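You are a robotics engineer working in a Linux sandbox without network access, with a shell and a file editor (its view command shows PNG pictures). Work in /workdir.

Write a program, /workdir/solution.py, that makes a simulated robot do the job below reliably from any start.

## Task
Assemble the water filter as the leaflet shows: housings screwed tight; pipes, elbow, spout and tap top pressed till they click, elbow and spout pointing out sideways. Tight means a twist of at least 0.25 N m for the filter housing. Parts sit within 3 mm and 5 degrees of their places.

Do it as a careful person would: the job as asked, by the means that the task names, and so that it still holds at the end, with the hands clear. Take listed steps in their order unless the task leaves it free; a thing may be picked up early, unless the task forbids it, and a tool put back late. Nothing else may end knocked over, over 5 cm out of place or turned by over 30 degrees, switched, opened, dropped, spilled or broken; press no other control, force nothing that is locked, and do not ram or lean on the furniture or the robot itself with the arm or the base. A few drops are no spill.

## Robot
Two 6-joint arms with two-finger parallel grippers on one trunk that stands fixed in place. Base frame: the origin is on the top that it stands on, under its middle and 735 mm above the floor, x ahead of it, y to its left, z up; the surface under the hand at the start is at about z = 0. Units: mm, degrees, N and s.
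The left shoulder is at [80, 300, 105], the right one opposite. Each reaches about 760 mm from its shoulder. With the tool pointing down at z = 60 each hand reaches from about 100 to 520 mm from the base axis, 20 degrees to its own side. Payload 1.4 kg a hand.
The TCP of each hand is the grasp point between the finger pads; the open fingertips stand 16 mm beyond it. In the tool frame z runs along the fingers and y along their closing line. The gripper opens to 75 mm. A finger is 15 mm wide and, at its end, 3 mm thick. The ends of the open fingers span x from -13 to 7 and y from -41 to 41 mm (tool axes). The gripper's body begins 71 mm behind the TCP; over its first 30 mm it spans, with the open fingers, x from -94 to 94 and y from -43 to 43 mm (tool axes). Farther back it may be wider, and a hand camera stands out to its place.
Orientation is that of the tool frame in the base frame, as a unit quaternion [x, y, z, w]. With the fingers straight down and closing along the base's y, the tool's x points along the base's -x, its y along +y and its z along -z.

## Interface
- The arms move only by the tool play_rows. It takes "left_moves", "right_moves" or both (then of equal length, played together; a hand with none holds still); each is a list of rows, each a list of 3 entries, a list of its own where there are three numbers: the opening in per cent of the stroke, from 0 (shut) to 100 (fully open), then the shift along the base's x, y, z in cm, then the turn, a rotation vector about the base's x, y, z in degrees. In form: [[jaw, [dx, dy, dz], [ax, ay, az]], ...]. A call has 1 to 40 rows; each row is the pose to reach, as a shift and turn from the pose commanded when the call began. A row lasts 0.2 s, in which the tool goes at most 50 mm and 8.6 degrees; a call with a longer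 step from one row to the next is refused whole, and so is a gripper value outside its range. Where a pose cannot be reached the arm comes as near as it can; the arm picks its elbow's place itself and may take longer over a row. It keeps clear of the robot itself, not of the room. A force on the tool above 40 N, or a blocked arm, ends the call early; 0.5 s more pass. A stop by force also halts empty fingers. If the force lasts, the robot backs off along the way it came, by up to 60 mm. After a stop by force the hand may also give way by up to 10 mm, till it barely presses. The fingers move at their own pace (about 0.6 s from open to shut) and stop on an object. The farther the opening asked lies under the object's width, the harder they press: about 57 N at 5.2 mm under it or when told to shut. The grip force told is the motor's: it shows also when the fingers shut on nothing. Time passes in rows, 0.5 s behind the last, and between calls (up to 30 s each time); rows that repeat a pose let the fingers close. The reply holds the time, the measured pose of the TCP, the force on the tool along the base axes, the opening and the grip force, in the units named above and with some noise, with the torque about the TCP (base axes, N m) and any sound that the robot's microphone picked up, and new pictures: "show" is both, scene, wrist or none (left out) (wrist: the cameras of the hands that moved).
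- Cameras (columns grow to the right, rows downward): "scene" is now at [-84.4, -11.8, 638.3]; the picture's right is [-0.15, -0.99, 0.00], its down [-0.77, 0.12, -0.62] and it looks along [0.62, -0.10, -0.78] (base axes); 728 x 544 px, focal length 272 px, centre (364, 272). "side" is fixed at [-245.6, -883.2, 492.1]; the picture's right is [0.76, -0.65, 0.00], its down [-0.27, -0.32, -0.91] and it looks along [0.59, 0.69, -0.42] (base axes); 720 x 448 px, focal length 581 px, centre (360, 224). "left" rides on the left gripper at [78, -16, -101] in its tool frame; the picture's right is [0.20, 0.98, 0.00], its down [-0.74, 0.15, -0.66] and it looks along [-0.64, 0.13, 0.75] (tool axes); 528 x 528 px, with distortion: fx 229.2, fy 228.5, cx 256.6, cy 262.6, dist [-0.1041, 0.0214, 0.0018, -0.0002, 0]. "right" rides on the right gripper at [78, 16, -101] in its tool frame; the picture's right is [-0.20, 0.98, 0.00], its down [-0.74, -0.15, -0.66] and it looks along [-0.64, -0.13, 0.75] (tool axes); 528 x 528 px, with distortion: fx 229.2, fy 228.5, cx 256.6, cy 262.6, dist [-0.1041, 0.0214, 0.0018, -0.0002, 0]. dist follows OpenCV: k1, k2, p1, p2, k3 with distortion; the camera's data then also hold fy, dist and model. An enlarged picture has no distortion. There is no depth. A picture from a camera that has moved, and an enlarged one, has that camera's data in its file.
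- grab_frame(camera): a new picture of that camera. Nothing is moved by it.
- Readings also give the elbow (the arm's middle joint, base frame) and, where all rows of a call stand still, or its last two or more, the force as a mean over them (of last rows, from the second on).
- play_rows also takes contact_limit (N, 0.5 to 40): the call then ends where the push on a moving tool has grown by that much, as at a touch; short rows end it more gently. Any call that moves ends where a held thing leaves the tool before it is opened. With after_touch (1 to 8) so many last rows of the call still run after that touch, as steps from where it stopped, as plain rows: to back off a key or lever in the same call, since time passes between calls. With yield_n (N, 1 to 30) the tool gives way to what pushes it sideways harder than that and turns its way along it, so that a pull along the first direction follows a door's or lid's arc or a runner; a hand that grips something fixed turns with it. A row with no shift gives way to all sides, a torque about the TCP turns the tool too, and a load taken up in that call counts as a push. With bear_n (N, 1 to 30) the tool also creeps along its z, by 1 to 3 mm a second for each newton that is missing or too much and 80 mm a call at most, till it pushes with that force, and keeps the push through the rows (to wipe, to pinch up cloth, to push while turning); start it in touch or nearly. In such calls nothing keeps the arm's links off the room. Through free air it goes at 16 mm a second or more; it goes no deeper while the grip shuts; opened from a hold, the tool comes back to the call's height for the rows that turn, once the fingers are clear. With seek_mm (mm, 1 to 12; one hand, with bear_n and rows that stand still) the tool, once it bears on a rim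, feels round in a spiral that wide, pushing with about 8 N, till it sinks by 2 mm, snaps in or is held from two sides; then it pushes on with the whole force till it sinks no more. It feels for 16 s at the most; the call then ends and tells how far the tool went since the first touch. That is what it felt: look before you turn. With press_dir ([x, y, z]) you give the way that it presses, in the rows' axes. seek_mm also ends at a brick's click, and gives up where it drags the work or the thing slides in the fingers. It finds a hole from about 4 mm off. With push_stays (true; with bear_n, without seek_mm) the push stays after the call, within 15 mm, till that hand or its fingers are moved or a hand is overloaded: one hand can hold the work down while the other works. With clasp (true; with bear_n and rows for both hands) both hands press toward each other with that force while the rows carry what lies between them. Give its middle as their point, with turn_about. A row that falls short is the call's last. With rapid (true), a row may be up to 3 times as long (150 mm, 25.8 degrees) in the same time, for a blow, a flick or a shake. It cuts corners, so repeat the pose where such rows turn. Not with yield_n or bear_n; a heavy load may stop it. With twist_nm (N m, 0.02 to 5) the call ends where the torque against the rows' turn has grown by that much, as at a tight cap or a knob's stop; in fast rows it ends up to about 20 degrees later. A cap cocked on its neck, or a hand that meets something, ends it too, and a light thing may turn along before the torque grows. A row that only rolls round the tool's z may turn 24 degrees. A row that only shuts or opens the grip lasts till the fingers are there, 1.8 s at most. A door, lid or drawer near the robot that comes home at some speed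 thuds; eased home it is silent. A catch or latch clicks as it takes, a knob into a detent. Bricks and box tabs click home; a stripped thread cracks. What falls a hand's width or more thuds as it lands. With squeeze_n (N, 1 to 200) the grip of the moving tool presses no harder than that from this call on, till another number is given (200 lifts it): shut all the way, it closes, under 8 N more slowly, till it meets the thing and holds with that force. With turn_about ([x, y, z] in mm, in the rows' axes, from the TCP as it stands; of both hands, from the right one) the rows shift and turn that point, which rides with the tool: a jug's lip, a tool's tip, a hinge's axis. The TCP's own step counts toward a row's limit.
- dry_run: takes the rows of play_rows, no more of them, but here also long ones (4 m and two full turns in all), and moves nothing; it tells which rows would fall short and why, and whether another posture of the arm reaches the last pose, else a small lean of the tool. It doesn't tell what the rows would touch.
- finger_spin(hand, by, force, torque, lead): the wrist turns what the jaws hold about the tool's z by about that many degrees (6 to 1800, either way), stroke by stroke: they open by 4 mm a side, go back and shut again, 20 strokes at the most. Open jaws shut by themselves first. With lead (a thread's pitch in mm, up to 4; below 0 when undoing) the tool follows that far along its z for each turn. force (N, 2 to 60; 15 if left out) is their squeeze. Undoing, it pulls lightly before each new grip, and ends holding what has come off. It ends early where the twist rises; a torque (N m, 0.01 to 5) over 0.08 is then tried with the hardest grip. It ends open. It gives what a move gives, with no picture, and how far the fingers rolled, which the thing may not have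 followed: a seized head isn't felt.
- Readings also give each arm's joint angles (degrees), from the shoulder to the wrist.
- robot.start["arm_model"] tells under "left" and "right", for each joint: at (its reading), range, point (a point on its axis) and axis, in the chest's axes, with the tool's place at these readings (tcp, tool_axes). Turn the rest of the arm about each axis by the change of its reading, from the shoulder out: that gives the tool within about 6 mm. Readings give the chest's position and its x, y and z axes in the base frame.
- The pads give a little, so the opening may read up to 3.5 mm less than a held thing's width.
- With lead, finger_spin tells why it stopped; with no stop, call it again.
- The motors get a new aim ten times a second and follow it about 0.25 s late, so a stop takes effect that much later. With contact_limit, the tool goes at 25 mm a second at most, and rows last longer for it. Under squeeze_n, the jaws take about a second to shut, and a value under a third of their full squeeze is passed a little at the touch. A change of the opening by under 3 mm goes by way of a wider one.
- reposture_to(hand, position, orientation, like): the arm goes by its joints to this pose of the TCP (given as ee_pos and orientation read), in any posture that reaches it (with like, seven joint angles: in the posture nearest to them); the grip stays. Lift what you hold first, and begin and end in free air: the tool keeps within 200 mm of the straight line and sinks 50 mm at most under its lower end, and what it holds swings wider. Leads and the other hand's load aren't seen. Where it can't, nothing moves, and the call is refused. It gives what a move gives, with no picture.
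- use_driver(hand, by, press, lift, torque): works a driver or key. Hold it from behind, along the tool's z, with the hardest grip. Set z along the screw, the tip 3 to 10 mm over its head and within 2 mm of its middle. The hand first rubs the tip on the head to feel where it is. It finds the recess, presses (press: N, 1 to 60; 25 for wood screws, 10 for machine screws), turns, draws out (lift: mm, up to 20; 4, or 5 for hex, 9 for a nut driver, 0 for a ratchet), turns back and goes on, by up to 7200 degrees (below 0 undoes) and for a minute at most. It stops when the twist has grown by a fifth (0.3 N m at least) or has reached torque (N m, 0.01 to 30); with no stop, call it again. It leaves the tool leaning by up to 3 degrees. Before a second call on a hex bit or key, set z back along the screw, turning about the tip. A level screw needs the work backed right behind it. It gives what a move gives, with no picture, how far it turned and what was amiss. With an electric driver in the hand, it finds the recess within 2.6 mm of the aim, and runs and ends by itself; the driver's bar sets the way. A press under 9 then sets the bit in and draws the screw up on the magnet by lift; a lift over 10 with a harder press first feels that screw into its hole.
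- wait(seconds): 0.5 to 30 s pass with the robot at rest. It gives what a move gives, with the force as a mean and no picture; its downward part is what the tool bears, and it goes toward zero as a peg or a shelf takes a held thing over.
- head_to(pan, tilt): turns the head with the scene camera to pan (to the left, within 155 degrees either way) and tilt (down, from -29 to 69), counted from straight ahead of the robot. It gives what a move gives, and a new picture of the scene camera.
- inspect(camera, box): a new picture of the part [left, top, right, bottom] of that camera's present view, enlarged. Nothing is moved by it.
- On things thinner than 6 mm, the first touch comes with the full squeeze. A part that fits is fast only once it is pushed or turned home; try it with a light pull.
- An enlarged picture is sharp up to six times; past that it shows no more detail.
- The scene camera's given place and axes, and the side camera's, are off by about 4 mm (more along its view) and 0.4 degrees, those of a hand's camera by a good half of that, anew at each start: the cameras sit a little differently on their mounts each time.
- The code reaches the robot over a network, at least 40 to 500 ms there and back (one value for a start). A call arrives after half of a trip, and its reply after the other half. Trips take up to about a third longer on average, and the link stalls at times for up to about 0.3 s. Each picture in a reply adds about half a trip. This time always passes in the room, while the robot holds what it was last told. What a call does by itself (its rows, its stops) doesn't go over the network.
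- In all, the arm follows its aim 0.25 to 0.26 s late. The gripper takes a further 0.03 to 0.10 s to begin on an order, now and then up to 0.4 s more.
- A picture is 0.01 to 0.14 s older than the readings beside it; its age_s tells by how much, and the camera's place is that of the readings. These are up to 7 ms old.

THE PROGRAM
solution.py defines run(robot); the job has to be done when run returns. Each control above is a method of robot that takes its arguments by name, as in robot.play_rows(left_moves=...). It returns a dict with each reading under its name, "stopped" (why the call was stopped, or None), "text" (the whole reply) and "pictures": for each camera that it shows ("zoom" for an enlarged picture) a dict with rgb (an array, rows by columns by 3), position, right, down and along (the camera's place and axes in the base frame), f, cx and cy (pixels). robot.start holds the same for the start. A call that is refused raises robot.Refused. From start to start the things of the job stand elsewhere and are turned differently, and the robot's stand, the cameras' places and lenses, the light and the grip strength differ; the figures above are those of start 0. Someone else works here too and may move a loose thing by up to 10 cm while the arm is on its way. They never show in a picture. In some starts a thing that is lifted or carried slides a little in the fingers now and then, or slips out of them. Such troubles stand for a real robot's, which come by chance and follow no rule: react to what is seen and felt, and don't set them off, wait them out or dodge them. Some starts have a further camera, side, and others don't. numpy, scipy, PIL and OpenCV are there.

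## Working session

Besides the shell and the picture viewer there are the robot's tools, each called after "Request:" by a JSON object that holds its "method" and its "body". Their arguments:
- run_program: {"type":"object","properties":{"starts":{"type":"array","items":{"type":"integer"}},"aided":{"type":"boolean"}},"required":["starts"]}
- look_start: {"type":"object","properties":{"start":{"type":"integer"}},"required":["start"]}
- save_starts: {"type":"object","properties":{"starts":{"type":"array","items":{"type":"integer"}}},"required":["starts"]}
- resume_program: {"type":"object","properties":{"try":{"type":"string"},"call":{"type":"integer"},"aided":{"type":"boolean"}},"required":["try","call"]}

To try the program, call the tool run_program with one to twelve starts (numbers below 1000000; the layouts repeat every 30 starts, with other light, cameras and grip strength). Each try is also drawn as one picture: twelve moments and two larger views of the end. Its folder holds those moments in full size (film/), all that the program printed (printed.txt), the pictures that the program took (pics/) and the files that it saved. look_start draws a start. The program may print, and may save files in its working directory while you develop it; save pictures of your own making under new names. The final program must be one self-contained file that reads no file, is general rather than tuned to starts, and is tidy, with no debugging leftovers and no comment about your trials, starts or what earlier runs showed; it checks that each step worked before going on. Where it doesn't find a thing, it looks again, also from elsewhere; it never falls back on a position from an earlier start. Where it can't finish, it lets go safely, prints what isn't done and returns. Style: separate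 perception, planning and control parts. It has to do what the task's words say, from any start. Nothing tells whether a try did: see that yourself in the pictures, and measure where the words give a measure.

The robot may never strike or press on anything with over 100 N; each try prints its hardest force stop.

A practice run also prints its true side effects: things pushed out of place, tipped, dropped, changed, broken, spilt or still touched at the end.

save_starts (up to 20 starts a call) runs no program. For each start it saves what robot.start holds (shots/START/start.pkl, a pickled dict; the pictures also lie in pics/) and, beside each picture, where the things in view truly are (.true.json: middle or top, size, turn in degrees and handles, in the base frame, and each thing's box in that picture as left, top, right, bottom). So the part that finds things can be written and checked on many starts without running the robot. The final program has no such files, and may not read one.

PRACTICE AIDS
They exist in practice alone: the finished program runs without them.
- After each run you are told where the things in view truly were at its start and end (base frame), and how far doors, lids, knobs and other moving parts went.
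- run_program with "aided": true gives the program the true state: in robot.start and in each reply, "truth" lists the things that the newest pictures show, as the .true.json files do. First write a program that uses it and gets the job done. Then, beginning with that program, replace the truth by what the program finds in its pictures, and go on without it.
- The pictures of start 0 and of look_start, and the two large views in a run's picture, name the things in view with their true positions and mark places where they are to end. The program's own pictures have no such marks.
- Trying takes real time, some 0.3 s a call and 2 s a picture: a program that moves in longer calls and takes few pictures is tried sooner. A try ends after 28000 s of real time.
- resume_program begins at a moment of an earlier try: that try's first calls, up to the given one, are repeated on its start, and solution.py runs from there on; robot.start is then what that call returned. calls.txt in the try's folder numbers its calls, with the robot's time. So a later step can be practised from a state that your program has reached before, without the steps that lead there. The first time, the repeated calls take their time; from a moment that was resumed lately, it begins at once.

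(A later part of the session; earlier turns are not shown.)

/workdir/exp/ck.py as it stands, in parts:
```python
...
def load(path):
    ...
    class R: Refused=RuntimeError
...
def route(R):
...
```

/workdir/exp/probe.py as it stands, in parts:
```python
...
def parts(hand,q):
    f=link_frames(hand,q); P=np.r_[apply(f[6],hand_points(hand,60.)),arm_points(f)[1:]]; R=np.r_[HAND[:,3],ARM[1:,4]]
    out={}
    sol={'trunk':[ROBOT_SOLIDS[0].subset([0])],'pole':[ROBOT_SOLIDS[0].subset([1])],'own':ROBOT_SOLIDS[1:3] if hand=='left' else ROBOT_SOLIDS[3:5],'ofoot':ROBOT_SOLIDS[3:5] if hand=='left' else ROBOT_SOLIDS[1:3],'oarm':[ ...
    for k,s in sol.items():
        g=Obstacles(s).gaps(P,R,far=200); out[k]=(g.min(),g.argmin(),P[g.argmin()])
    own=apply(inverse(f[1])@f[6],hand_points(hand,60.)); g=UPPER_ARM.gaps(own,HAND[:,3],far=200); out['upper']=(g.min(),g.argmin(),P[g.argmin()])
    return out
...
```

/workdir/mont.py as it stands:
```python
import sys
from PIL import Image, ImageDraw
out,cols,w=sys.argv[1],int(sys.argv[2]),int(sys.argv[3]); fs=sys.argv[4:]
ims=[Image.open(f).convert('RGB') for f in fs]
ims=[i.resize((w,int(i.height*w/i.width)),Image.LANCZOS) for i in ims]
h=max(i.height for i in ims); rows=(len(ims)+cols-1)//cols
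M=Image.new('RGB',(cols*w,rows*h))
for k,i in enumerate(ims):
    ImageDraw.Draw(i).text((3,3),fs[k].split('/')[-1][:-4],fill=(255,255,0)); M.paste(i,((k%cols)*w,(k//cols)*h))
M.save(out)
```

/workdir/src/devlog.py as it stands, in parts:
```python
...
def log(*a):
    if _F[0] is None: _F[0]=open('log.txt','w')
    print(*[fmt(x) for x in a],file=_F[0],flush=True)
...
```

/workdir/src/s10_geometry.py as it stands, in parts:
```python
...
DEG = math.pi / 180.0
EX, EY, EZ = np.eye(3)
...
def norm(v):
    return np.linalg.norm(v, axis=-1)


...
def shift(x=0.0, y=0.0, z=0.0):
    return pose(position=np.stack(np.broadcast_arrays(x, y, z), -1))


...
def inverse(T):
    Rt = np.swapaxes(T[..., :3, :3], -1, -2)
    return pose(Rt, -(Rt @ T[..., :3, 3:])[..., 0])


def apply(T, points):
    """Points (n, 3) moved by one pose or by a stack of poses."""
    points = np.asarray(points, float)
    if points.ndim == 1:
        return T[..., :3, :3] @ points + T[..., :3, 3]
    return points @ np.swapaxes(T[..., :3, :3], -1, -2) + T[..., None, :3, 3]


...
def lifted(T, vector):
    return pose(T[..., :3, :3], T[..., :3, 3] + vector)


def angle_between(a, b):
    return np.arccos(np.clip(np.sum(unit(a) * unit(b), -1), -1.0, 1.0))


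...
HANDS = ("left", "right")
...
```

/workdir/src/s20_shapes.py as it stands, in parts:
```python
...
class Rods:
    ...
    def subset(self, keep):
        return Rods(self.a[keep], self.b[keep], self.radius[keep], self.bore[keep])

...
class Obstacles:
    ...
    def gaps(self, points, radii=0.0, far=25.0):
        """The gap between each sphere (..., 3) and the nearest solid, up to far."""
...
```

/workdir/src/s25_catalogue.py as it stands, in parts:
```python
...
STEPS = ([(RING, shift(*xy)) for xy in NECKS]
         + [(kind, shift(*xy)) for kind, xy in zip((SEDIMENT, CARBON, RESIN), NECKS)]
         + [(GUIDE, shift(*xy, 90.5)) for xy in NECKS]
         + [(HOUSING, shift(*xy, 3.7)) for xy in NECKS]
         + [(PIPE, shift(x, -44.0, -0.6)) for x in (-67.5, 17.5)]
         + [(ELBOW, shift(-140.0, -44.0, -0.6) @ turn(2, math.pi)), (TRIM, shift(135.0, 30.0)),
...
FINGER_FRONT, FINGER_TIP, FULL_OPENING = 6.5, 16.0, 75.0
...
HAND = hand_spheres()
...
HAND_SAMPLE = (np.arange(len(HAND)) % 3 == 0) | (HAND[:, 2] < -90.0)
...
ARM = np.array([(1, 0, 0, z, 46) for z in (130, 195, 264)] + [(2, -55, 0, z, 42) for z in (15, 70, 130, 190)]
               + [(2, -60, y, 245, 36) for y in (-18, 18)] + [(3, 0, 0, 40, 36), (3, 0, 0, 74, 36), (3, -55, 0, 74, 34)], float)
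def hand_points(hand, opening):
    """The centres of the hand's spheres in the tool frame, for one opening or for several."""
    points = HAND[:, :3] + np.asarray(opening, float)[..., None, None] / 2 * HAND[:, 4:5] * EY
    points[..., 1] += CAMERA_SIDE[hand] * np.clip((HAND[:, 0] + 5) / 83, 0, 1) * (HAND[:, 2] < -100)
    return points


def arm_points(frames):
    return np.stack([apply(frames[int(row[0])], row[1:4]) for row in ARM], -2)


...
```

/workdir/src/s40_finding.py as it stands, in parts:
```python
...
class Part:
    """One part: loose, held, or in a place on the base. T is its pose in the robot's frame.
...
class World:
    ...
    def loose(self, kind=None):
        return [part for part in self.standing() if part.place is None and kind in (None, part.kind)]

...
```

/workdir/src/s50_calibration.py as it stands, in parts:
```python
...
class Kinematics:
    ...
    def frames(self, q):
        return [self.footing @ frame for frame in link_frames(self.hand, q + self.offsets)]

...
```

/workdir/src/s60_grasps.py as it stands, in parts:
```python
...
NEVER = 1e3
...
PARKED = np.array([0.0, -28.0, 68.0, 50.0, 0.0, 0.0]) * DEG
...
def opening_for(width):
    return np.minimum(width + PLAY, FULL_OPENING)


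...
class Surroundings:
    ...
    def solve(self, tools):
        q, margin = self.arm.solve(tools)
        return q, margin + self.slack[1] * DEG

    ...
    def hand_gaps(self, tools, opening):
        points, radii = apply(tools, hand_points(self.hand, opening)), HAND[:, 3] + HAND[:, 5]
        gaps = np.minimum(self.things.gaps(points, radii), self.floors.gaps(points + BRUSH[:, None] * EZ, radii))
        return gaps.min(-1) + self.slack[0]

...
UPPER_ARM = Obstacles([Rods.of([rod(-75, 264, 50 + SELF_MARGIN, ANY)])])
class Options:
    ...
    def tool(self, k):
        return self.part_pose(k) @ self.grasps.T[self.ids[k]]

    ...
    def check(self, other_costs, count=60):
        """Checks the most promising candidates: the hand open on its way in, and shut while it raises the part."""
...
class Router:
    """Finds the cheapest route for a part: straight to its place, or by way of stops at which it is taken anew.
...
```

```bash
cd /workdir; for s in 0 1 2 3 4 5 6 7 8 9 15 17; do echo "== $s"; grep -E "STEP|TROUBLE|FAILED|LOST|Traceback|Error" runs/015_start$s/log.txt | awk '/STEP/{st=$2; next} {sub(/ *TROUBLE /,""); sub(/\[call.*/,""); k=st": "$0; if(!(k in c)){o[n++]=k}; c[k]++} END{for(i=0;i<n;i++) print "  "substr(o[i],1,110)" x"c[o[i]]}'; grep TRUTH runs/015_start$s/log.txt | tr '|' '\n' | grep -E "elbow|spout|top |tap" | tr '\n' '|'; echo; done
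```

```text
== 0
  6: there is no way to bring the top guide to its place  x1
  10: the fingers met something on their way  x1
  14: the elbow is not to be seen in the fingers  x2
  14: FAILED 14 x1
  16: there is no way to bring the spout to its place  x1
  16: the fingers met something on their way  x2
  16: the spout does not go in  x1
  17: there is no free way for the right arm  x1

== 1
  8: the top guide is not where it was  x1
  12: the link pipe is not where it was  x1
  13: FAILED 13 x1
  14: the elbow is not where it was  x3
  14: the fingers did not close on the part  x2
 elbow [-150, -43, 23] y-4 t0 |
== 2
  13: the link pipe is not to be seen in the fingers  x1
  13: the link pipe does not go in  x1
  14: the right arm was stopped: stopped in row 3 (right hand): the arm was blocked; the commanded pose is now t x3
  14: the fingers met something on their way  x1

== 3
  4: the fingers met something on their way  x1
  14: the elbow cannot be brought to its place  x2
  14: there is no way to bring the elbow to its place  x4
  14: FAILED 14 x1

== 4
  5: the right arm fell short of a pose  x1
  8: the top guide has moved in the fingers  x1
  14: the elbow is not to be seen in the fingers  x3
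  15: the trim ring does not go in  x2
  15: FAILED 15 x1
  16: the spout is not where it was  x9
  16: FAILED 16 x1
  17: FAILED 17 x1

== 5
  : there is no free way for the left arm  x1
  2: the fingers met something on their way  x1
  8: there is no way to bring the top guide to its place  x7
  8: the top guide cannot be brought to its place  x2
  8: FAILED 8 x1
  11: no housing is to be found  x1
  11: FAILED 11 x1
  16: there is no way to bring the spout to its place  x1
  17: the tap top does not go in  x1

== 6
  4: the black carbon cartridge cannot be brought to its place  x1
  7: the top guide cannot be brought to its place  x1
  7: there is no way to bring the top guide to its place  x2
  7: the fingers did not close on the part  x6
  7: FAILED 7 x1
  8: the top guide is not where it was  x3
  8: the fingers did not close on the part  x1
  9: the base is not where it was  x1
  10: the housing is not where it was  x2
  11: the base is not where it was  x2
  11: the left arm was stopped: stopped in row 25 (left hand): the held thing left the tool; the commanded pose  x1
  11:   LOST housing 0.20 x1
  11: the housing does not go in  x1
  14: the fingers did not close on the part  x1
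  14: there is no place to look from  x8
  14: FAILED 14 x1
  15: the trim ring does not go in  x2
  15: the trim ring has moved in the fingers  x1
  15: FAILED 15 x1

== 7
  3: the left arm fell short of a pose  x1
  8: the fingers did not close on the part  x1
  8: the fingers met something on their way  x1
  8: the top guide is not where it was  x4
  14: the right arm fell short of a pose  x2
  14: the fingers met something on their way  x1
  14: the elbow is not to be seen in the fingers  x1
  15: there is no way to bring the trim ring to its place  x1
  15: the trim ring cannot be brought to its place  x1
  15: there is no place to look from  x7
  15: FAILED 15 x1
  16: there is no way to bring the spout to its place  x1
  16: the spout does not go in  x1
  17: the tap top does not go in  x1
  17: the fingers met something on their way  x3

== 8
  14: the elbow is not where it was  x2
  14: the fingers met something on their way  x1
  14: the elbow is not to be seen in the fingers  x1
  15: the trim ring does not sit in its place  x1
  15: there is no way to bring the trim ring to its place  x1
  16: the spout has moved in the fingers  x1
  16: there is no way to bring the spout to its place  x1

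== 9
  7: the top guide is not where it was  x1
  16: the spout is not where it was  x1

== 15
  3: the fingers did not close on the part  x1
  6: there is no way to bring the top guide to its place  x9
  6: FAILED 6 x1
  14: the elbow cannot be brought to its place  x1
  15: there is no way to bring the trim ring to its place  x9
  15: FAILED 15 x1
  17: there is no free way for the right arm  x1

== 17
  8: the top guide does not sit in its place  x1
  8: the top guide is not where it was  x6
  8: FAILED 8 x1
  11: the housing is not to be seen in the fingers  x2
  11: the base is not to be seen  x1
  13: the right arm was stopped: stopped in row 18 (right hand): the held thing left the tool; the commanded pos x1
  13: FAILED 13 x1
  14: the elbow is not to be seen in the fingers  x3
  14: the fingers met something on their way  x1
  15: the trim ring is not where it was  x6
  15: there is no way to bring the trim ring to its place  x3
  15: FAILED 15 x1
```

```bash
cd /workdir; for s in 2 9; do grep -E "TRUTH|no truth" runs/015_start$s/log.txt | cut -c1-700; done; for s in 0 1 2 3 4 5 6 7 8 9 15 17; do echo -n "$s: "; grep -E "STEP|END" runs/015_start$s/log.txt | sed -E 's/.* t ([0-9]+) cpu.*/\1/' | awk '{if(NR>1) printf "%d ", $1-p; p=$1} END{print ""}'; done; ls runs/015_start2 runs/015_start2/film; ls runs/015_start2/pics | tail -5
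```

```text
TRUTH base (350.00 102.00 43.00) -90.00 0 | cartr [-25, 28, 54] y-61 t0 | pipe [-68, -44, 22] y179 t0 | pipe [17, -44, 22] y-2 t0 | ring [135, 30, 10] y87 t0 | housi [60, 27, 68] y167 t0 | housi [-110, 27, 68] y-174 t0 | housi [-25, 27, 68] y-93 t0 | guide [-110, 27, 106] y99 t0 | guide [-25, 28, 106] y-76 t0 | guide [60, 26, 106] y-20 t0 | cartr [60, 27, 54] y136 t180 | ring [-111, 27, 6] y31 t0 | ring [-27, 27, 6] y1 t0 | ring [60, 26, 6] y-46 t0 | cartr [-110, 27, 54] y-93 t0
TRUTH base (232.00 -11.00 40.00) -15.00 1 | cartr [-27, 26, 54] y122 t1 | pipe [-69, -44, 20] y-2 t1 | pipe [16, -44, 22] y-1 t1 | ring [134, 29, 14] y-180 t1 | housi [-27, 26, 68] y169 t1 | housi [-112, 27, 66] y-94 t1 | housi [58, 26, 70] y98 t1 | guide [56, 25, 107] y15 t1 | guide [-29, 25, 105] y146 t1 | guide [-112, 27, 103] y-180 t1 | cartr [58, 26, 56] y75 t179 | ring [-25, 27, 6] y-106 t1 | ring [-111, 28, 4] y-31 t1 | ring [59, 27, 8] y-90 t1 | cartr [-112, 26, 52] y51 t1
0: 103 32 33 77 30 49 75 66 72 248 194 184 40 37 544 46 315 56 
1: 63 42 68 34 36 35 29 29 69 189 177 187 152 305 345 30 138 43 
2: 95 51 74 36 32 34 28 28 33 173 180 207 35 238 422 41 38 52 
3: 117 33 39 42 64 30 30 37 46 188 184 208 44 128 531 34 81 42 
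4: 114 39 45 44 32 86 141 51 231 204 222 269 47 48 227 307 341 61 
5: 56 29 69 32 30 29 37 25 192 180 208 531 30 32 90 35 95 147 
6: 31 34 31 33 56 30 65 283 176 207 279 456 51 53 322 333 
7: 104 31 45 87 29 48 31 32 268 172 176 192 57 31 191 113 256 253 
8: 96 52 62 78 33 36 41 34 67 190 200 210 47 47 479 97 155 63 
9: 120 40 39 93 41 42 37 68 38 217 214 226 46 50 90 44 139 58 
15: 170 46 103 82 40 38 281 51 38 303 250 278 40 43 119 217 63 116 
17: 98 32 32 35 32 32 80 30 305 183 171 281 84 345 403 205 
runs/015_start2:
calls.txt
ck
dbg
film
film.png
log.txt
pics
printed.txt
solution.py

runs/015_start2/film:
00_0s.png
01_74s.png
02_132s.png
03_225s.png
04_354s.png
05_543s.png
06_745s.png
07_975s.png
08_1176s.png
09_1343s.png
10_1533s.png
11_1813s.png
993_zoom.png
996_zoom.json
996_zoom.png
998_zoom.json
998_zoom.png
```

View /workdir/runs/015_start2/film.png

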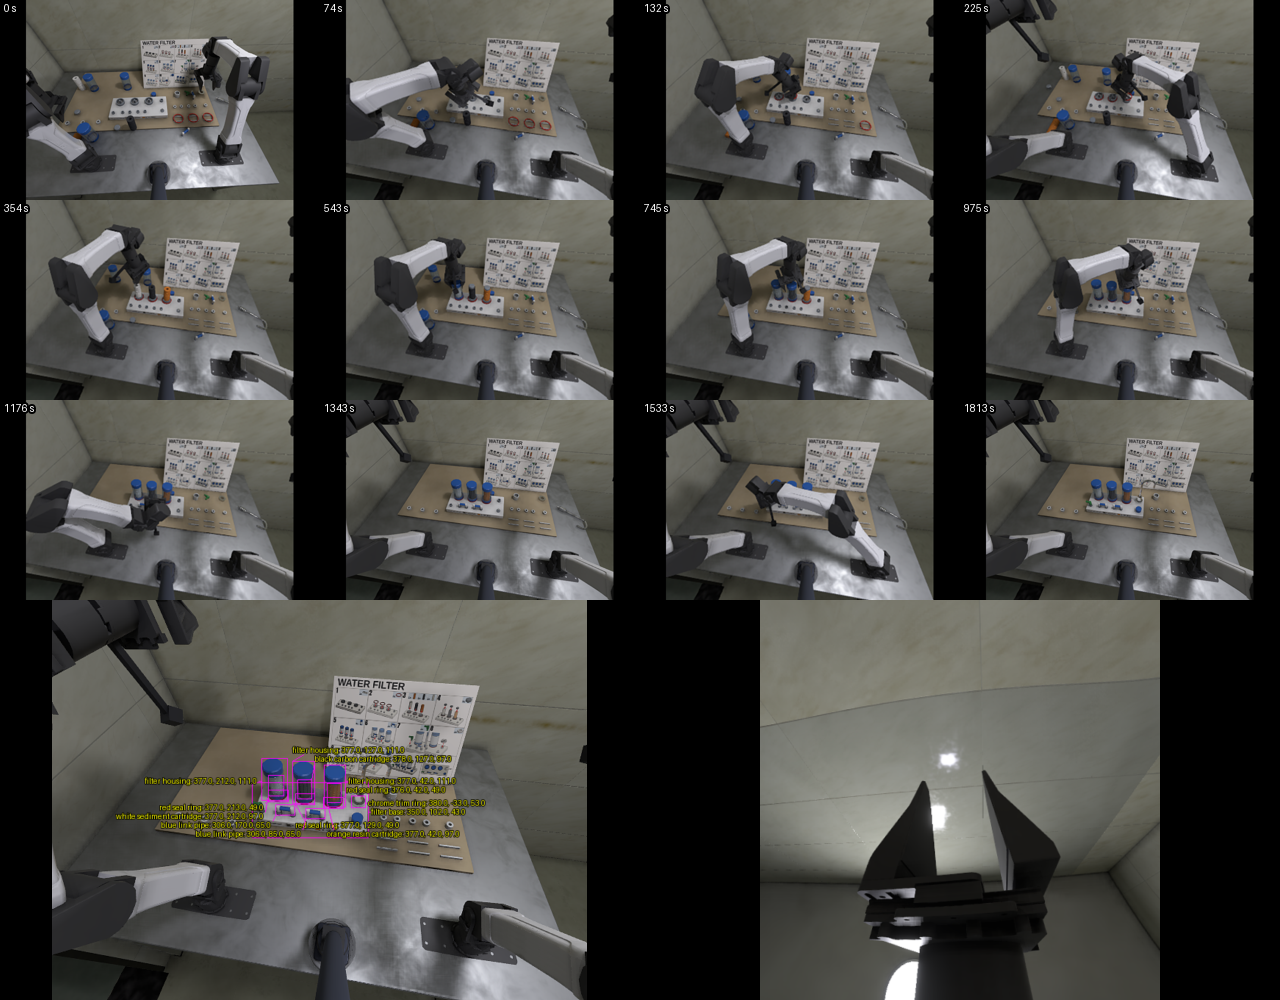

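```bash
cd /workdir; cat > exp/sl.sh <<'EOF'
#!/bin/bash
# sl.sh run_start step [pattern to drop]
awk -v k=$2 '/^STEP/{on=($2==k)} on' /workdir/runs/$1/log.txt | grep -vE "${3:-glide|tiles|   tilt}" | cut -c1-${W:-150}
EOF
chmod +x exp/sl.sh; exp/sl.sh 015_start5 8 | head -40; echo; exp/sl.sh 015_start15 6 | head -24; echo;  exp/sl.sh 015_start6 7 | head -50
```

```text
STEP 8 top guide [call 182 t 353 cpu 45 mem 313]
   look prior 0.75 78.67 ((0.76 80.46) (0.49 37.35))
   sight 0.72 chi 1 [-0.32 -0.50 0.53] [0.36 0.31 -1.02] #91
   part moved [-1.67 1.73 1.24] 0.50
 TROUBLE there is no way to bring the top guide to its place [call 184 t 358 cpu 47 mem 313]
survey (hous[470,315,73]0.52 elbo[393,-43,18]0.67 link[459,87,29]0.71 link[174,47,17]0.54 tap[469,-147,22]0.63 spou[181,168,18]0.42 trim[380,-283,5]0.
   sight 0.60 chi 7 [-4.37 -24.0 -18.3] [-2.59 3.25 -1.86] #100
   sight 0.69 chi 7 [9.46 -0.32 -4.01] [-0.23 0.40 0.05] #101
   sight 0.70 chi 5 [-0.72 3.68 -1.21] [0.18 0.22 0.30] #102
   sight 0.69 chi 6 [4.42 0.27 -2.37] [-0.32 0.06 -0.11] #103
   sight 0.75 chi 2 [1.69 -0.20 -1.01] [-0.02 0.23 -0.17] #104
   sight 0.77 chi 3 [1.66 0.32 0.14] [-0.09 0.33 -0.06] #105
  leg right 11.24 final tilt 45 > 45 w 32.00 at [184.8 301.3 12.5] [call 209 t 405 cpu 50 mem 313]
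   look prior 0.76 71.32 ((0.76 70.45))
   sight 0.66 chi 1 [-0.11 0.35 -0.13] [-0.10 0.32 4.53] #106
   part moved [0.01 0.54 -1.12] 0.55
 TROUBLE the top guide cannot be brought to its place [call 212 t 416 cpu 51 mem 313]
survey (hous[470,315,73]0.52 elbo[393,-43,18]0.67 link[459,87,29]0.71 link[174,47,17]0.54 tap[469,-147,22]0.63 spou[181,168,18]0.42 trim[380,-283,5]0.
   look prior 0.49 38.36 ((0.73 88.59) (0.56 44.36))
   sight 0.71 chi 1 [-0.13 -0.21 0.66] [0.34 0.11 -1.26] #115
   part moved [0.09 -1.65 0.91] 0.50
 TROUBLE there is no way to bring the top guide to its place [call 226 t 436 cpu 54 mem 313]
survey (hous[470,315,73]0.52 elbo[393,-43,18]0.67 link[459,87,29]0.71 link[174,47,17]0.54 tap[469,-147,22]0.63 spou[181,168,18]0.42 trim[380,-283,5]0.
   look prior 0.74 76.23 ((0.76 80.10) (0.74 76.71))
   sight 0.73 chi 1 [-0.28 -0.79 0.74] [0.35 0.27 0.63] #124
   part moved [0.62 0.34 -0.31] 0.16
 TROUBLE there is no way to bring the top guide to its place [call 240 t 453 cpu 56 mem 313]
survey (hous[470,315,73]0.52 elbo[393,-43,18]0.67 link[459,87,29]0.71 link[174,47,17]0.54 tap[469,-147,22]0.63 spou[181,168,18]0.42 trim[380,-283,5]0.
   look prior 0.81 85.27 ((0.81 84.36))
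   sight 0.74 chi 0 [-0.13 0.14 0.13] [-0.34 -0.03 0.08] #133
   part moved [0.62 -2.74 0.24] 0.93
 TROUBLE there is no way to bring the top guide to its place [call 254 t 468 cpu 59 mem 313]
survey (hous[470,315,73]0.52 elbo[393,-43,18]0.67 link[459,87,29]0.71 link[174,47,17]0.54 tap[469,-147,22]0.63 spou[181,168,18]0.42 trim[380,-283,5]0.
   look prior 0.73 87.03 ((0.76 93.19) (0.76 93.19))
   sight 0.72 chi 0 [-0.17 -0.02 0.25] [0.27 0.12 -0.74] #142
   part moved [-0.76 1.84 -0.79] 0.81
 TROUBLE there is no way to bring the top guide to its place [call 268 t 481 cpu 62 mem 313]
survey (hous[470,315,73]0.52 elbo[393,-43,18]0.67 link[459,87,29]0.71 link[174,47,17]0.54 tap[469,-147,22]0.63 spou[181,168,18]0.42 trim[380,-283,5]0.
  leg right 12.96 final tilt 45 > 45 w 32.00 at [185.4 299.6 11.5] [call 280 t 487 cpu 64 mem 313]
   look prior 0.76 70.02 ((0.76 70.82) (0.40 16.57))

STEP 6 top guide [call 204 t 495 cpu 53 mem 323]
   look prior 0.80 101.14 ((0.81 103.49))
   sight 0.76 chi 0 [-0.20 0.14 0.42] [0.03 -0.26 0.02] #85
   part moved [-4.35 -0.41 1.56] 0.31
   look prior 0.78 81.50 ((0.78 81.98) (0.47 28.73))
   sight 0.75 chi 0 [0.14 -0.19 -0.09] [-0.20 -0.25 -1.02] #86
   part moved [-5.61 -1.05 0.01] 0.30
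   look prior 0.72 85.61 ((0.74 89.00) (0.49 33.47))
   sight 0.71 chi 0 [-0.26 0.11 0.41] [-0.04 -0.28 -0.77] #87
   part moved [-6.14 0.39 1.35] 0.35
 TROUBLE there is no way to bring the top guide to its place [call 210 t 512 cpu 56 mem 323]
survey (hous[222,530,28]0.64 hous[446,311,73]0.54 hous[519,220,73]0.53 elbo[490,-403,18]0.63 link[404,-95,28]0.61 link[330,16,29]0.60 tap[432,-495,11]
   look prior 0.80 82.64 ((0.79 82.92) (0.40 17.06))
   sight 0.71 chi 0 [-0.20 0.28 0.21] [0.12 0.04 0.02] #96
   part moved [-0.16 -0.28 -0.52] 0.34
   look prior 0.80 84.74 ((0.79 84.04))
   sight 0.78 chi 0 [-0.25 0.21 0.32] [-0.10 -0.21 0.02] #97
   part moved [0.07 -0.86 0.99] 0.03
   look prior 0.74 75.02 ((0.74 74.58))
   sight 0.70 chi 0 [-0.26 0.11 0.27] [-0.23 -0.18 0.06] #98
   part moved [0.40 -0.17 -0.49] 0.23
 TROUBLE there is no way to bring the top guide to its place [call 228 t 542 cpu 61 mem 323]
survey (hous[222,530,28]0.64 hous[446,311,73]0.54 hous[519,220,73]0.53 elbo[490,-403,18]0.63 link[404,-95,28]0.61 link[330,16,29]0.60 tap[432,-495,11]
   look prior 0.78 81.60 ((0.79 82.67))

STEP 7 top guide [call 208 t 441 cpu 59 mem 318]
  leg left 3.38 final tilt 62 > 23 w 32.00 at [244.2 136.1 44.5] [call 208 t 441 cpu 60 mem 318]
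   look prior 0.01 -24.71 ()
   not there #99
   look prior 0.40 19.79 ((0.81 99.03) (0.49 38.07))
   sight 0.75 chi 0 [-0.05 -0.02 0.04] [-0.03 0.02 0.00] #100
   part moved [10.1 3.96 -20.5] 41.51
 TROUBLE the top guide cannot be brought to its place [call 212 t 452 cpu 61 mem 318]
survey (hous[212,483,28]0.66 hous[382,463,28]0.63 hous[357,192,74]0.53 elbo[419,-520,6]0.76 link[310,-281,29]0.57 link[327,-441,30]0.54 tap[385,-206,2
  blocker top guide [254.4 140.1 24.0] False
  blocker top guide [255.0 140.6 23.2] False
   look prior 0.26 -6.32 ((0.78 72.90))
   sight 0.73 chi 0 [0.23 0.03 -0.20] [-0.09 -0.04 -2.83] #109
   part moved [-0.33 -1.20 0.91] 0.10
   look prior 0.48 36.48 ((0.47 29.91) (0.45 29.83))
   sight 0.69 chi 41 [-1.84 -1.42 -17.5] [-0.10 0.58 0.03] #110
   part moved [1.63 -2.31 4.27] 0.51
 TROUBLE there is no way to bring the top guide to its place [call 228 t 474 cpu 66 mem 318]
survey (hous[212,483,28]0.66 hous[382,463,28]0.63 hous[357,192,74]0.53 elbo[419,-520,6]0.76 link[310,-281,29]0.57 link[327,-441,30]0.54 tap[385,-206,2
  blocker top guide [256.0 137.8 28.2] False
  blocker top guide [254.6 139.4 24.1] False
   look prior 0.46 25.80 ((0.45 30.11))
   sight 0.30 chi 3 [3.44 2.28 -3.85] [1.85 -2.55 -1.87] #119
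   part moved [-13.3 -10.9 16.5] 3.34
   look prior 0.15 -24.03 ((0.57 31.87))
   sight 0.64 chi 5 [-5.14 2.65 5.98] [-0.59 -0.06 0.01] #120
   part moved [-2.80 1.41 1.45] 179.66
 TROUBLE there is no way to bring the top guide to its place [call 244 t 496 cpu 71 mem 318]
survey (hous[212,483,28]0.66 hous[382,463,28]0.63 hous[357,192,74]0.53 elbo[419,-520,6]0.76 link[310,-281,29]0.57 link[327,-441,30]0.54 tap[385,-206,2
  leg right 2.91 final tilt 18 > 15 w 32.00 at [241.4 128.5 40.6] [call 256 t 503 cpu 72 mem 318]
   look prior 0.46 29.00 ((0.45 24.94) (0.45 24.67))
   sight 0.34 chi 2 [-1.00 -1.19 1.69] [0.89 -0.11 5.27] #129
   part moved [-0.85 -10.6 2.84] 2.63
   gripped 0.00 of 32.00
 TROUBLE the fingers did not close on the part [call 264 t 523 cpu 73 mem 318]
survey (hous[212,483,28]0.66 hous[382,463,28]0.63 hous[357,192,74]0.53 elbo[419,-520,6]0.76 link[310,-281,29]0.57 link[327,-441,30]0.54 tap[385,-206,2
  leg right 2.96 final tilt 15 > 15 w 32.00 at [244.2 135.7 43.4] [call 276 t 531 cpu 78 mem 318]
   look prior 0.43 20.98 ((0.49 37.59) (0.49 36.15))
   sight 0.38 chi 0 [-0.51 -0.49 0.84] [-0.14 -0.46 0.00] #138
   part moved [-8.66 -10.1 1.70] 0.61
   gripped 0.10 of 32.00
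 TROUBLE the fingers did not close on the part [call 284 t 553 cpu 79 mem 318]
survey (hous[212,483,28]0.66 hous[382,463,28]0.63 hous[357,192,74]0.53 elbo[419,-520,6]0.76 link[310,-281,29]0.57 link[327,-441,30]0.54 tap[385,-206,2
  leg right 2.99 final tilt 15 > 15 w 32.00 at [244.1 135.8 43.4] [call 296 t 559 cpu 83 mem 318]
   look prior 0.37 12.52 ((0.43 25.52))
   sight 0.36 chi 0 [-0.01 -0.66 0.82] [-0.03 0.32 0.32] #147
   part moved [10.9 -19.3 1.59] 0.39
   gripped 0.00 of 32.00
 TROUBLE the fingers did not close on the part [call 305 t 584 cpu 84 mem 318]
survey (hous[212,483,28]0.66 hous[382,463,28]0.63 hous[357,192,74]0.53 elbo[419,-520,6]0.76 link[310,-281,29]0.57 link[327,-441,30]0.54 tap[385,-206,2
```

```bash
cd /workdir/exp; export OMP_NUM_THREADS=1; cat > why.py <<'EOF'
from ck import *
import glob
def at(run,step):
    for l in open(f'/workdir/runs/{run}/log.txt'):
        if l.startswith(f'STEP {step} '): call=l.split('[call ')[1].split()[0]
    job=load(f'{run}/ck/{call}.pkl')
    for a in job.arms.values(): a.q=PARKED
    return job
def full(o):
    while not o.checked.all(): o.check(np.zeros(len(o.grasps)),400)
    return np.nonzero(o.cost<NEVER)[0]
def tilts(o,ok):
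    if not len(ok): return ''
    t=angle_between(o.tool(ok)[:,:3,2],-EZ)/DEG
    return f'tilt {t.min():.0f}..{t.max():.0f} mincost {o.cost[ok].min():.1f}'
if __name__=='__main__':
    job=at(sys.argv[1],int(sys.argv[2])); W=job.world; kind,place=STEPS[int(sys.argv[2])]
    print('base',W.base[:3,3],math.atan2(W.base[1,0],W.base[0,0])/DEG,'place',(W.base@place)[:3,3],'yb',W.board[1,3])
    for p in W.loose(kind):
        print('part',p.middle,'up',p.T[2,:3]); R=Router(W,job.arms,p,W.base@place); print(route(R))
        for h in HANDS:
            for n,o in (('first',R.first[h]),('last',R.last[h])):
                ok=full(o); print('  ',h,n,len(o.cost),len(ok),tilts(o,ok))
EOF
python3 why.py 015_start5 8; python3 why.py 015_start15 6; python3 why.py 015_start6 7; python3 why.py 015_start15 15; python3 why.py 015_start7 15;  python3 why.py 015_start3 14; python3 why.py 015_start17 15
```

```text
base [347.4 203.5  49. ] -90.07382904280657 place [374.1 143.5 139.6] yb 203.39775448493663
part [186.5 299.6  11.3] up [-0. -0.  1.]
NONE take=False
   left first 952 0 
   left last 125 89 tilt 0..45 mincost 0.3
   right first 201 0 
   right last 10 9 tilt 37..45 mincost 4.3
base [541.5  93.4  48.9] 179.55956187607575 place [651.   65.  139.6] yb 1.2536289037354902
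part [543.2 288.6  23.3] up [-0. -0.  1.]
NONE take=True
   left first 573 26 tilt 0..30 mincost 0.6
   left last 0 0 
   right first 35 0 
   right last 0 0 
part [517.1 406.7  23.4] up [ 0. -0.  1.]
NONE take=True
   left first 594 234 tilt 0..53 mincost 0.5
   left last 0 0 
   right first 0 0 
   right last 0 0 
part [379.8 474.3  11.5] up [ 0. -0.  1.]
NONE take=True
   left first 726 313 tilt 0..45 mincost 0.0
   left last 0 0 
   right first 0 0 
   right last 0 0 
base [267.1 -50.9  47. ] 165.7121629925345 place [283.8 -83.1 137.7] yb -45.83367012403508
part [255.  140.6  23.2] up [-0. -0.  1.]
NONE take=False
   left first 757 0 
   left last 44 35 tilt 23..46 mincost 1.2
   right first 528 0 
   right last 163 117 tilt 1..46 mincost 0.2
part [244.2 136.1  44.5] up [-0.   0.7  0.7]
2.9
  right w32 gc2.2 z[ 0.3  0.  -1. ]: tilt47 c0.5 at[252. 138.  36.] up[ 0.2 -0.6  0.7] > tilt15 c0.2 at[284. -83. 138.] up[ 0. -0.  1.]S
   left first 708 374 tilt 4..64 mincost 0.0
   left last 44 35 tilt 23..46 mincost 1.2
   right first 661 365 tilt 11..64 mincost 0.5
   right last 163 117 tilt 1..46 mincost 0.2
base [542.1  90.5  47.5] 179.915332601947 place [407.   60.7  47.2] yb 1.2536289037354902
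part [ 170.8 -270.     5.3] up [-0.  0.  1.]
NONE take=False
   left first 770 0 
   left last 2106 350 tilt 0..60 mincost 0.3
   right first 3222 0 
   right last 1430 202 tilt 8..60 mincost 1.0
base [268.5  10.2  45.7] 0.7035430470705424 place [403.1  41.9  47.4] yb 98.84767519704538
part [ 703.6 -423.9   39.6] up [0.  0.6 0.8]
NONE take=True
   left first 0 0 
   left last 2000 194 tilt 1..59 mincost 0.3
   right first 580 38 tilt 52..65 mincost 1.6
   right last 1540 80 tilt 1..60 mincost 0.8
base [ 301.8 -139.6   45.5] 1.286113935075032 place [ 162.9 -186.7   42.7] yb -201.18702364073954
part [ 494.4 -663.6   12.9] up [ 0.1 -0.8  0.6]
27.5
  right w33 gc1.9 z[ 0.   0.1 -1. ]: tilt46 c1.5 at[ 489. -680.    2.] up[ 0.1 -0.8  0.6] > tilt7 c0.3 at[ 163. -187.   43.] up[ 0. -0.  1.]S
  right w14 gc2.2 z[ 0.4 -0.2 -0.9]: tilt31 c0.5 at[ 163. -187.   43.] up[ 0. -0.  1.]S > tilt30 c1.6 at[ 436. -107.   47.] up[-0. -0.  1.]S
  right w14 gc2.2 z[ 0.4 -0.3 -0.9]: tilt30 c0.7 at[ 436. -107.   47.] up[-0. -0.  1.]S > tilt29 c2.6 at[ 163. -187.   43.] up[-0. -0.  1.]S
   left first 0 0 
   left last 67 1 tilt 15..15 mincost 3.0
   right first 165 7 tilt 31..46 mincost 1.1
   right last 162 7 tilt 23..46 mincost 0.5
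base [ 257.1 -121.5   45.5] 179.59868858791998 place [ 121.9 -150.5   42.7] yb -198.42234367128367
part [106.9 -34.4  20.1] up [-0.  1. -0.]
12.0
  right w40 gc1.3 z[ 1.   0.  -0.1]: tilt17 c0.0 at[107. -40.  20.] up[-1.   0.3  0. ] > tilt48 c1.9 at[ 175. -528.   11.] up[-0.6 -0.   0.8]
  right w40 gc1.6 z[ 0.  0. -1.]: tilt0 c0.1 at[ 175. -528.    0.] up[0. 0. 1.] > tilt1 c0.1 at[ 122. -151.   43.] up[-0. -0.  1.]S
   left first 1048 94 tilt 15..69 mincost 0.0
   left last 1862 28 tilt 7..68 mincost 1.2
   right first 1018 94 tilt 0..31 mincost 0.0
   right last 2694 216 tilt 1..54 mincost 0.0
```

```bash
cd /workdir/exp; export OMP_NUM_THREADS=1; cat > why2.py <<'EOF'
from why import *
def reasons(o,n=6):
    around=o.around; some=np.arange(len(o.ids)); tools=o.tool(some); g=o.grasps.subset(o.ids)
    rises=o.rise*np.linspace(0,1,2+int(norm(o.rise)/30))[1:,None]
    keys=np.stack([lifted(tools,o.leeway*EZ)@shift(z=-g.back*s) for s in (0,.4,1)]+[lifted(tools,r) for r in rises])
    q,m=around.solve(keys); jump=np.abs(q-q[0]).max((0,2))/DEG
    hg=np.array([around.hand_gaps(keys[k],opening_for(g.width)) for k in range(3)]+[around.hand_gaps(keys[k],g.width) for k in range(3,len(keys))])
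    fr=around.arm.frames(q[[0,2,-1]]); ag=around.all.gaps(arm_points(fr),ARM[:,4]).min(-1)
    own=apply(inverse(fr[1])@fr[6],hand_points(around.hand,FULL_OPENING)[HAND_SAMPLE]); og=UPPER_ARM.gaps(own,HAND[HAND_SAMPLE,3]).min(-1)
    score=np.min([hg.min(0),ag.min(0)-5,og.min(0)-5,m[[0,2,-1]].min(0)/DEG-1.5,70-jump],0)
    for k in np.argsort(-score)[:n]:
        print(f' tilt{angle_between(tools[k,:3,2],-EZ)/DEG:.0f} back{g.back[k]:.0f} hand',hg[:,k],'arm',ag[:,k],'own',og[:,k],'m',m[[0,2,-1],k]/DEG,'q',(q[0,k]/DEG).round())
if __name__=='__main__':
    job=at(sys.argv[1],int(sys.argv[2])); W=job.world; kind,place=STEPS[int(sys.argv[2])]
    if len(sys.argv)>3:
        W.parts=[p for p in W.parts if p.kind is not kind or p.place is not None]; W.parts.append(Part(kind,shift(*map(float,sys.argv[3:6]))))
    p=W.loose(kind)[0]; R=Router(W,job.arms,p,W.base@place); print(p.middle)
    for h in HANDS:
        if len(R.first[h].ids): print(h); reasons(R.first[h],4)
EOF
python3 why2.py 015_start5 8;python3 why2.py 015_start15 15; python3 why2.py 015_start7 15 150 -362 0;  python3 why2.py 015_start17 15 142 -397 0; python3 why2.py 015_start6 7; grep -h -i "out of reach" ../runs/015_*/log.txt | cut -c1-400
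```

```text
[186.5 299.6  11.3]
left
 tilt30 back27 hand [ 2.2 10.3 12.1 15.6 22. ] arm [25. 25. 25.] own [ 7.1 10.5  3.9] m [25.3 18.4 15. ] q [-37.   2. 139.  63. -15.  32.]
 tilt30 back27 hand [ 2.2 10.3 16.9 15.8 22.2] arm [25. 25. 25.] own [ 6.7 10.6  3.5] m [25.3 18.4 15.1] q [ 39.   2. 139.  63.  18. -34.]
 tilt30 back27 hand [ 1.1  8.5 12.6 16.1 22.1] arm [25. 25. 25.] own [ 6.3 10.2  3.1] m [25.9 18.9 15.6] q [-37.   2. 139.  62. -16.  33.]
 tilt15 back27 hand [-2.2  7.2 17.4 13.2 26. ] arm [22.4 25.  25. ] own [2.9 9.6 9.1] m [26.7 20.  16.9] q [ 13.  -4. 136.  61.   6. -18.]
right
 tilt45 back27 hand [-0.   5.   0.9 10.5 10.4] arm [25. 25. 25.] own [25. 25. 25.] m [13.9 18.6  1. ] q [ 71.  61.  42.  43. -33. -39.]
 tilt45 back27 hand [1.7 6.1 0.3 9.9 9.8] arm [25. 25. 25.] own [25. 25. 25.] m [14.  18.6  0.9] q [ 71.  61.  42.  43. -33. -39.]
 tilt45 back27 hand [-2.   5.  11.6  7.6 12.5] arm [25. 25. 25.] own [25. 25. 25.] m [31.1 36.4 24.1] q [ 73.  52.  59.  28. -22. -23.]
 tilt45 back27 hand [-2.8  1.6  1.9  9.8 11.4] arm [25. 25. 25.] own [25. 25. 25.] m [13.7 18.7  1.1] q [ 71.  62.  41.  43. -33. -38.]
[ 170.8 -270.     5.3]
left
 tilt45 back27 hand [-0.9  6.7 12.5  7.9 12.7] arm [25. 25. 25.] own [25. 25. 25.] m [16.3 17.   4.7] q [-72.  60.  44.  48.  40.  56.]
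 tilt45 back27 hand [-0.9  6.7 12.5  7.9 12.7] arm [25. 25. 25.] own [25. 25. 25.] m [16.3 17.   4.7] q [-72.  60.  44.  48.  40.  56.]
 tilt30 back27 hand [-1.8  2.7 14.  12.2 26. ] arm [25. 25. 25.] own [25. 25. 25.] m [2.9 4.4 2.9] q [ -68.   60.   49.   54.   28. -115.]
 tilt30 back27 hand [-1.8  2.7 14.  12.2 26. ] arm [25. 25. 25.] own [25. 25. 25.] m [2.9 4.4 2.9] q [ -68.   60.   49.   54.   28. -115.]
right
 tilt23 back27 hand [-0.3  6.9 17.1 14.5 26. ] arm [25. 25. 25.] own [1.8 8.1 5. ] m [27.2 20.5 17.3] q [  0.   3. 136.  61.  -7.  14.]
 tilt23 back27 hand [-0.3  6.9 17.1 14.5 26. ] arm [25. 25. 25.] own [1.8 8.1 5. ] m [27.2 20.5 17.3] q [  0.   3. 136.  61.  -7.  14.]
 tilt23 back27 hand [-0.3  5.4 14.7 14.5 26. ] arm [25. 25. 25.] own [11.2 13.   0.4] m [28.1 21.3 18. ] q [ -7.   1. 138.  60. -10.  21.]
 tilt23 back27 hand [-0.3  5.4 14.7 14.5 26. ] arm [25. 25. 25.] own [11.2 13.   0.4] m [28.1 21.3 18. ] q [ -7.   1. 138.  60. -10.  21.]
[ 150.  -362.     5.8]
left
 tilt60 back27 hand [-24.7 -21.5 -23.2 -17.3 -13.9] arm [-0.1 25.   3.5] own [25. 25. 25.] m [16.7 25.9  9.7] q [-75.  66.  45.  19.  37.  26.]
 tilt60 back27 hand [-24.7 -21.5 -23.2 -17.3 -13.9] arm [-0.1 25.   3.5] own [25. 25. 25.] m [16.7 25.9  9.7] q [-75.  66.  45.  19.  37.  26.]
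 tilt52 back27 hand [-26.4 -26.8 -25.9 -26.4 -24.8] arm [16.2 25.  19.4] own [25. 25. 25.] m [20.  29.9 12.8] q [-78.  62.  48.  20.  20.  16.]
 tilt52 back27 hand [-26.4 -26.8 -25.9 -26.4 -24.8] arm [16.2 25.  19.4] own [25. 25. 25.] m [20.  29.9 12.8] q [-78.  62.  48.  20.  20.  16.]
right
 tilt30 back27 hand [ 0.9 10.3 22.5 19.9 26. ] arm [25. 25. 25.] own [ 7.2 13.1  5.9] m [23.5 17.  13.8] q [-57.   9. 134.  64. -10.  13.]
 tilt30 back27 hand [ 0.9 10.3 22.5 19.9 26. ] arm [25. 25. 25.] own [ 7.2 13.1  5.9] m [23.5 17.  13.8] q [-57.   9. 134.  64. -10.  13.]
 tilt38 back27 hand [-1.2  7.4 20.2 17.8 26. ] arm [25. 25. 25.] own [ 7.2 13.2  2.6] m [19.6 13.3 10.2] q [-58.  15. 132.  68. -12.  11.]
 tilt38 back27 hand [-1.2  7.4 20.2 17.8 26. ] arm [25. 25. 25.] own [ 7.2 13.2  2.6] m [19.6 13.3 10.2] q [-58.  15. 132.  68. -12.  11.]
[ 142.  -397.     5.8]
left
 tilt60 back27 hand [-24.7 -19.3 -23.5 -22.5 -24.3] arm [-12.7 -10.6  15.5] own [25. 25. 25.] m [14.8 28.1  7.8] q [-77.  67.  43.  12.  26.  12.]
 tilt60 back27 hand [-24.7 -19.3 -23.5 -22.5 -24.3] arm [-12.7 -10.6  15.5] own [25. 25. 25.] m [14.8 28.1  7.8] q [-77.  67.  43.  12.  26.  12.]
 tilt60 back27 hand [-28.6 -23.2 -21.8 -22.7 -20.5] arm [-15.1 -15.2  13.8] own [25. 25. 25.] m [17.8 30.2 11.8] q [-77.  66.  46.  10.  26.  12.]
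 tilt60 back27 hand [-28.6 -23.2 -21.8 -22.7 -20.5] arm [-15.1 -15.2  13.8] own [25. 25. 25.] m [17.8 30.2 11.8] q [-77.  66.  46.  10.  26.  12.]
right
 tilt23 back27 hand [ 6.   9.8 20.2 16.7 26. ] arm [25. 25. 25.] own [18.6 23.7 11.9] m [24.1 17.5 14.3] q [-66.   3. 135.  64.  -7.  20.]
 tilt22 back27 hand [ 6.   9.8 20.2 16.7 26. ] arm [25. 25. 25.] own [18.6 23.7 11.9] m [24.1 17.5 14.3] q [-66.   3. 135.  64.  -7.  20.]
 tilt30 back27 hand [ 5.9  8.6 18.5 16.3 26. ] arm [25. 25. 25.] own [21.6 25.  19.5] m [20.8 14.3 11.4] q [-68.  11. 131.  67.  -9.  17.]
 tilt30 back27 hand [ 5.9  8.6 18.5 16.3 26. ] arm [25. 25. 25.] own [21.6 25.  19.5] m [20.8 14.3 11.4] q [-68.  11. 131.  67.  -9.  17.]
[255.  140.6  23.2]
left
 tilt15 back27 hand [ 4.8  5.1  5.6 -0.2  5.9] arm [25. 25. 25.] own [25. 25. 25.] m [37.9 31.2 28.8] q [-39.  -3. 126.  50. -10. -52.]
 tilt7 back27 hand [ 2.2  3.7  5.1 -0.3  6.1] arm [25. 25. 25.] own [25. 25. 25.] m [32.4 26.  23.5] q [-34.   1. 123.  56.  -5. -63.]
 tilt15 back27 hand [ 3.9  4.   4.3 -0.3  5.7] arm [25. 25. 25.] own [25. 25. 25.] m [34.3 27.6 25.2] q [-39.  -2. 125.  54. -12. -67.]
 tilt15 back27 hand [ 4.5  5.   5.4 -0.3  4.4] arm [25. 25. 25.] own [25. 25. 25.] m [38.5 31.8 29.4] q [-39.  -3. 127.  49. -10. -52.]
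right
 tilt15 back27 hand [ 4.8  5.1  5.6 -0.2  5.9] arm [25. 25. 25.] own [25. 25. 25.] m [22.6 17.3 13.3] q [67. 46. 58. 65. 10. 51.]
 tilt15 back27 hand [ 3.9  4.   4.3 -0.3  5.7] arm [25. 25. 25.] own [25. 25. 25.] m [26.5 21.6 17.4] q [67. 45. 60. 62.  7. 36.]
 tilt15 back27 hand [ 4.5  5.   5.4 -0.3  4.4] arm [25. 25. 25.] own [25. 25. 25.] m [23.2 18.  14. ] q [67. 46. 59. 65. 10. 51.]
 tilt22 back27 hand [ 4.5  4.9  5.3 -0.5  5.5] arm [25. 25. 25.] own [25. 25. 25.] m [31.4 26.6 22.9] q [69. 40. 68. 57. 16. 52.]
   TEXT 127 (right hand out of reach, approached as far as the arm can: row 5 (row 5: the arm would meet the robot's body; short by 8.0 mm and 0.0 degrees))
   TEXT 105 (left hand out of reach, approached as far as the arm can: row 6 (row 6: the arm would meet the robot's body; short by 6.0 mm and 2.0 degrees))
   TEXT 693 (right hand out of reach, approached as far as the arm can: row 2 (row 2: the arm would meet the robot's body; short by 10.0 mm and 2.0 degrees))
   TEXT 715 (right hand out of reach, approached as far as the arm can: row 3 (row 3: the arm would meet the robot's body; short by 8.0 mm and 2.0 degrees))
```

```bash
cd /workdir; d=runs/015_start6/dbg; python3 mont.py v/m.png 4 400 $d/099.jpg $d/100.jpg $d/109.jpg $d/110.jpg $d/119.jpg $d/120.jpg $d/129.jpg $d/138.jpg; grep -E "^survey|^STEP" runs/015_start6/log.txt | head -16 | sed -E 's/(hous|elbo|link|tap|spou|trim|seal|oran|whit|blac)\[[^ ]* ?//g' | cut -c1-200
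```

```text
survey (top[332,296,23]0.77 top[255,141,23]0.72 missing (top guide)
STEP 0 seal ring [call 49 t 161 cpu 34 mem 318]
STEP 1 seal ring [call 67 t 192 cpu 37 mem 318]
STEP 2 seal ring [call 84 t 226 cpu 40 mem 318]
STEP 3 white sediment cartridge [call 101 t 257 cpu 42 mem 318]
STEP 4 black carbon cartridge [call 119 t 290 cpu 44 mem 318]
survey (top[332,296,23]0.77 top[255,141,23]0.72 top[244,136,45]0.49) missing ()
STEP 5 orange resin cartridge [call 150 t 346 cpu 53 mem 318]
STEP 6 top guide [call 167 t 376 cpu 56 mem 318]
STEP 7 top guide [call 208 t 441 cpu 59 mem 318]
survey (top[255,141,23]0.72 top[254,140,24]0.49) missing ()
survey (top[255,139,24]0.72 top[256,138,28]0.49) missing ()
survey (top[241,128,41]0.72 top[253,139,30]0.49) missing ()
survey (top[253,139,30]0.49 top[244,136,43]0.62) missing ()
survey (top[253,139,30]0.49 top[244,136,43]0.62) missing ()
survey (top[253,139,30]0.49 top[244,136,43]0.63) missing ()
```

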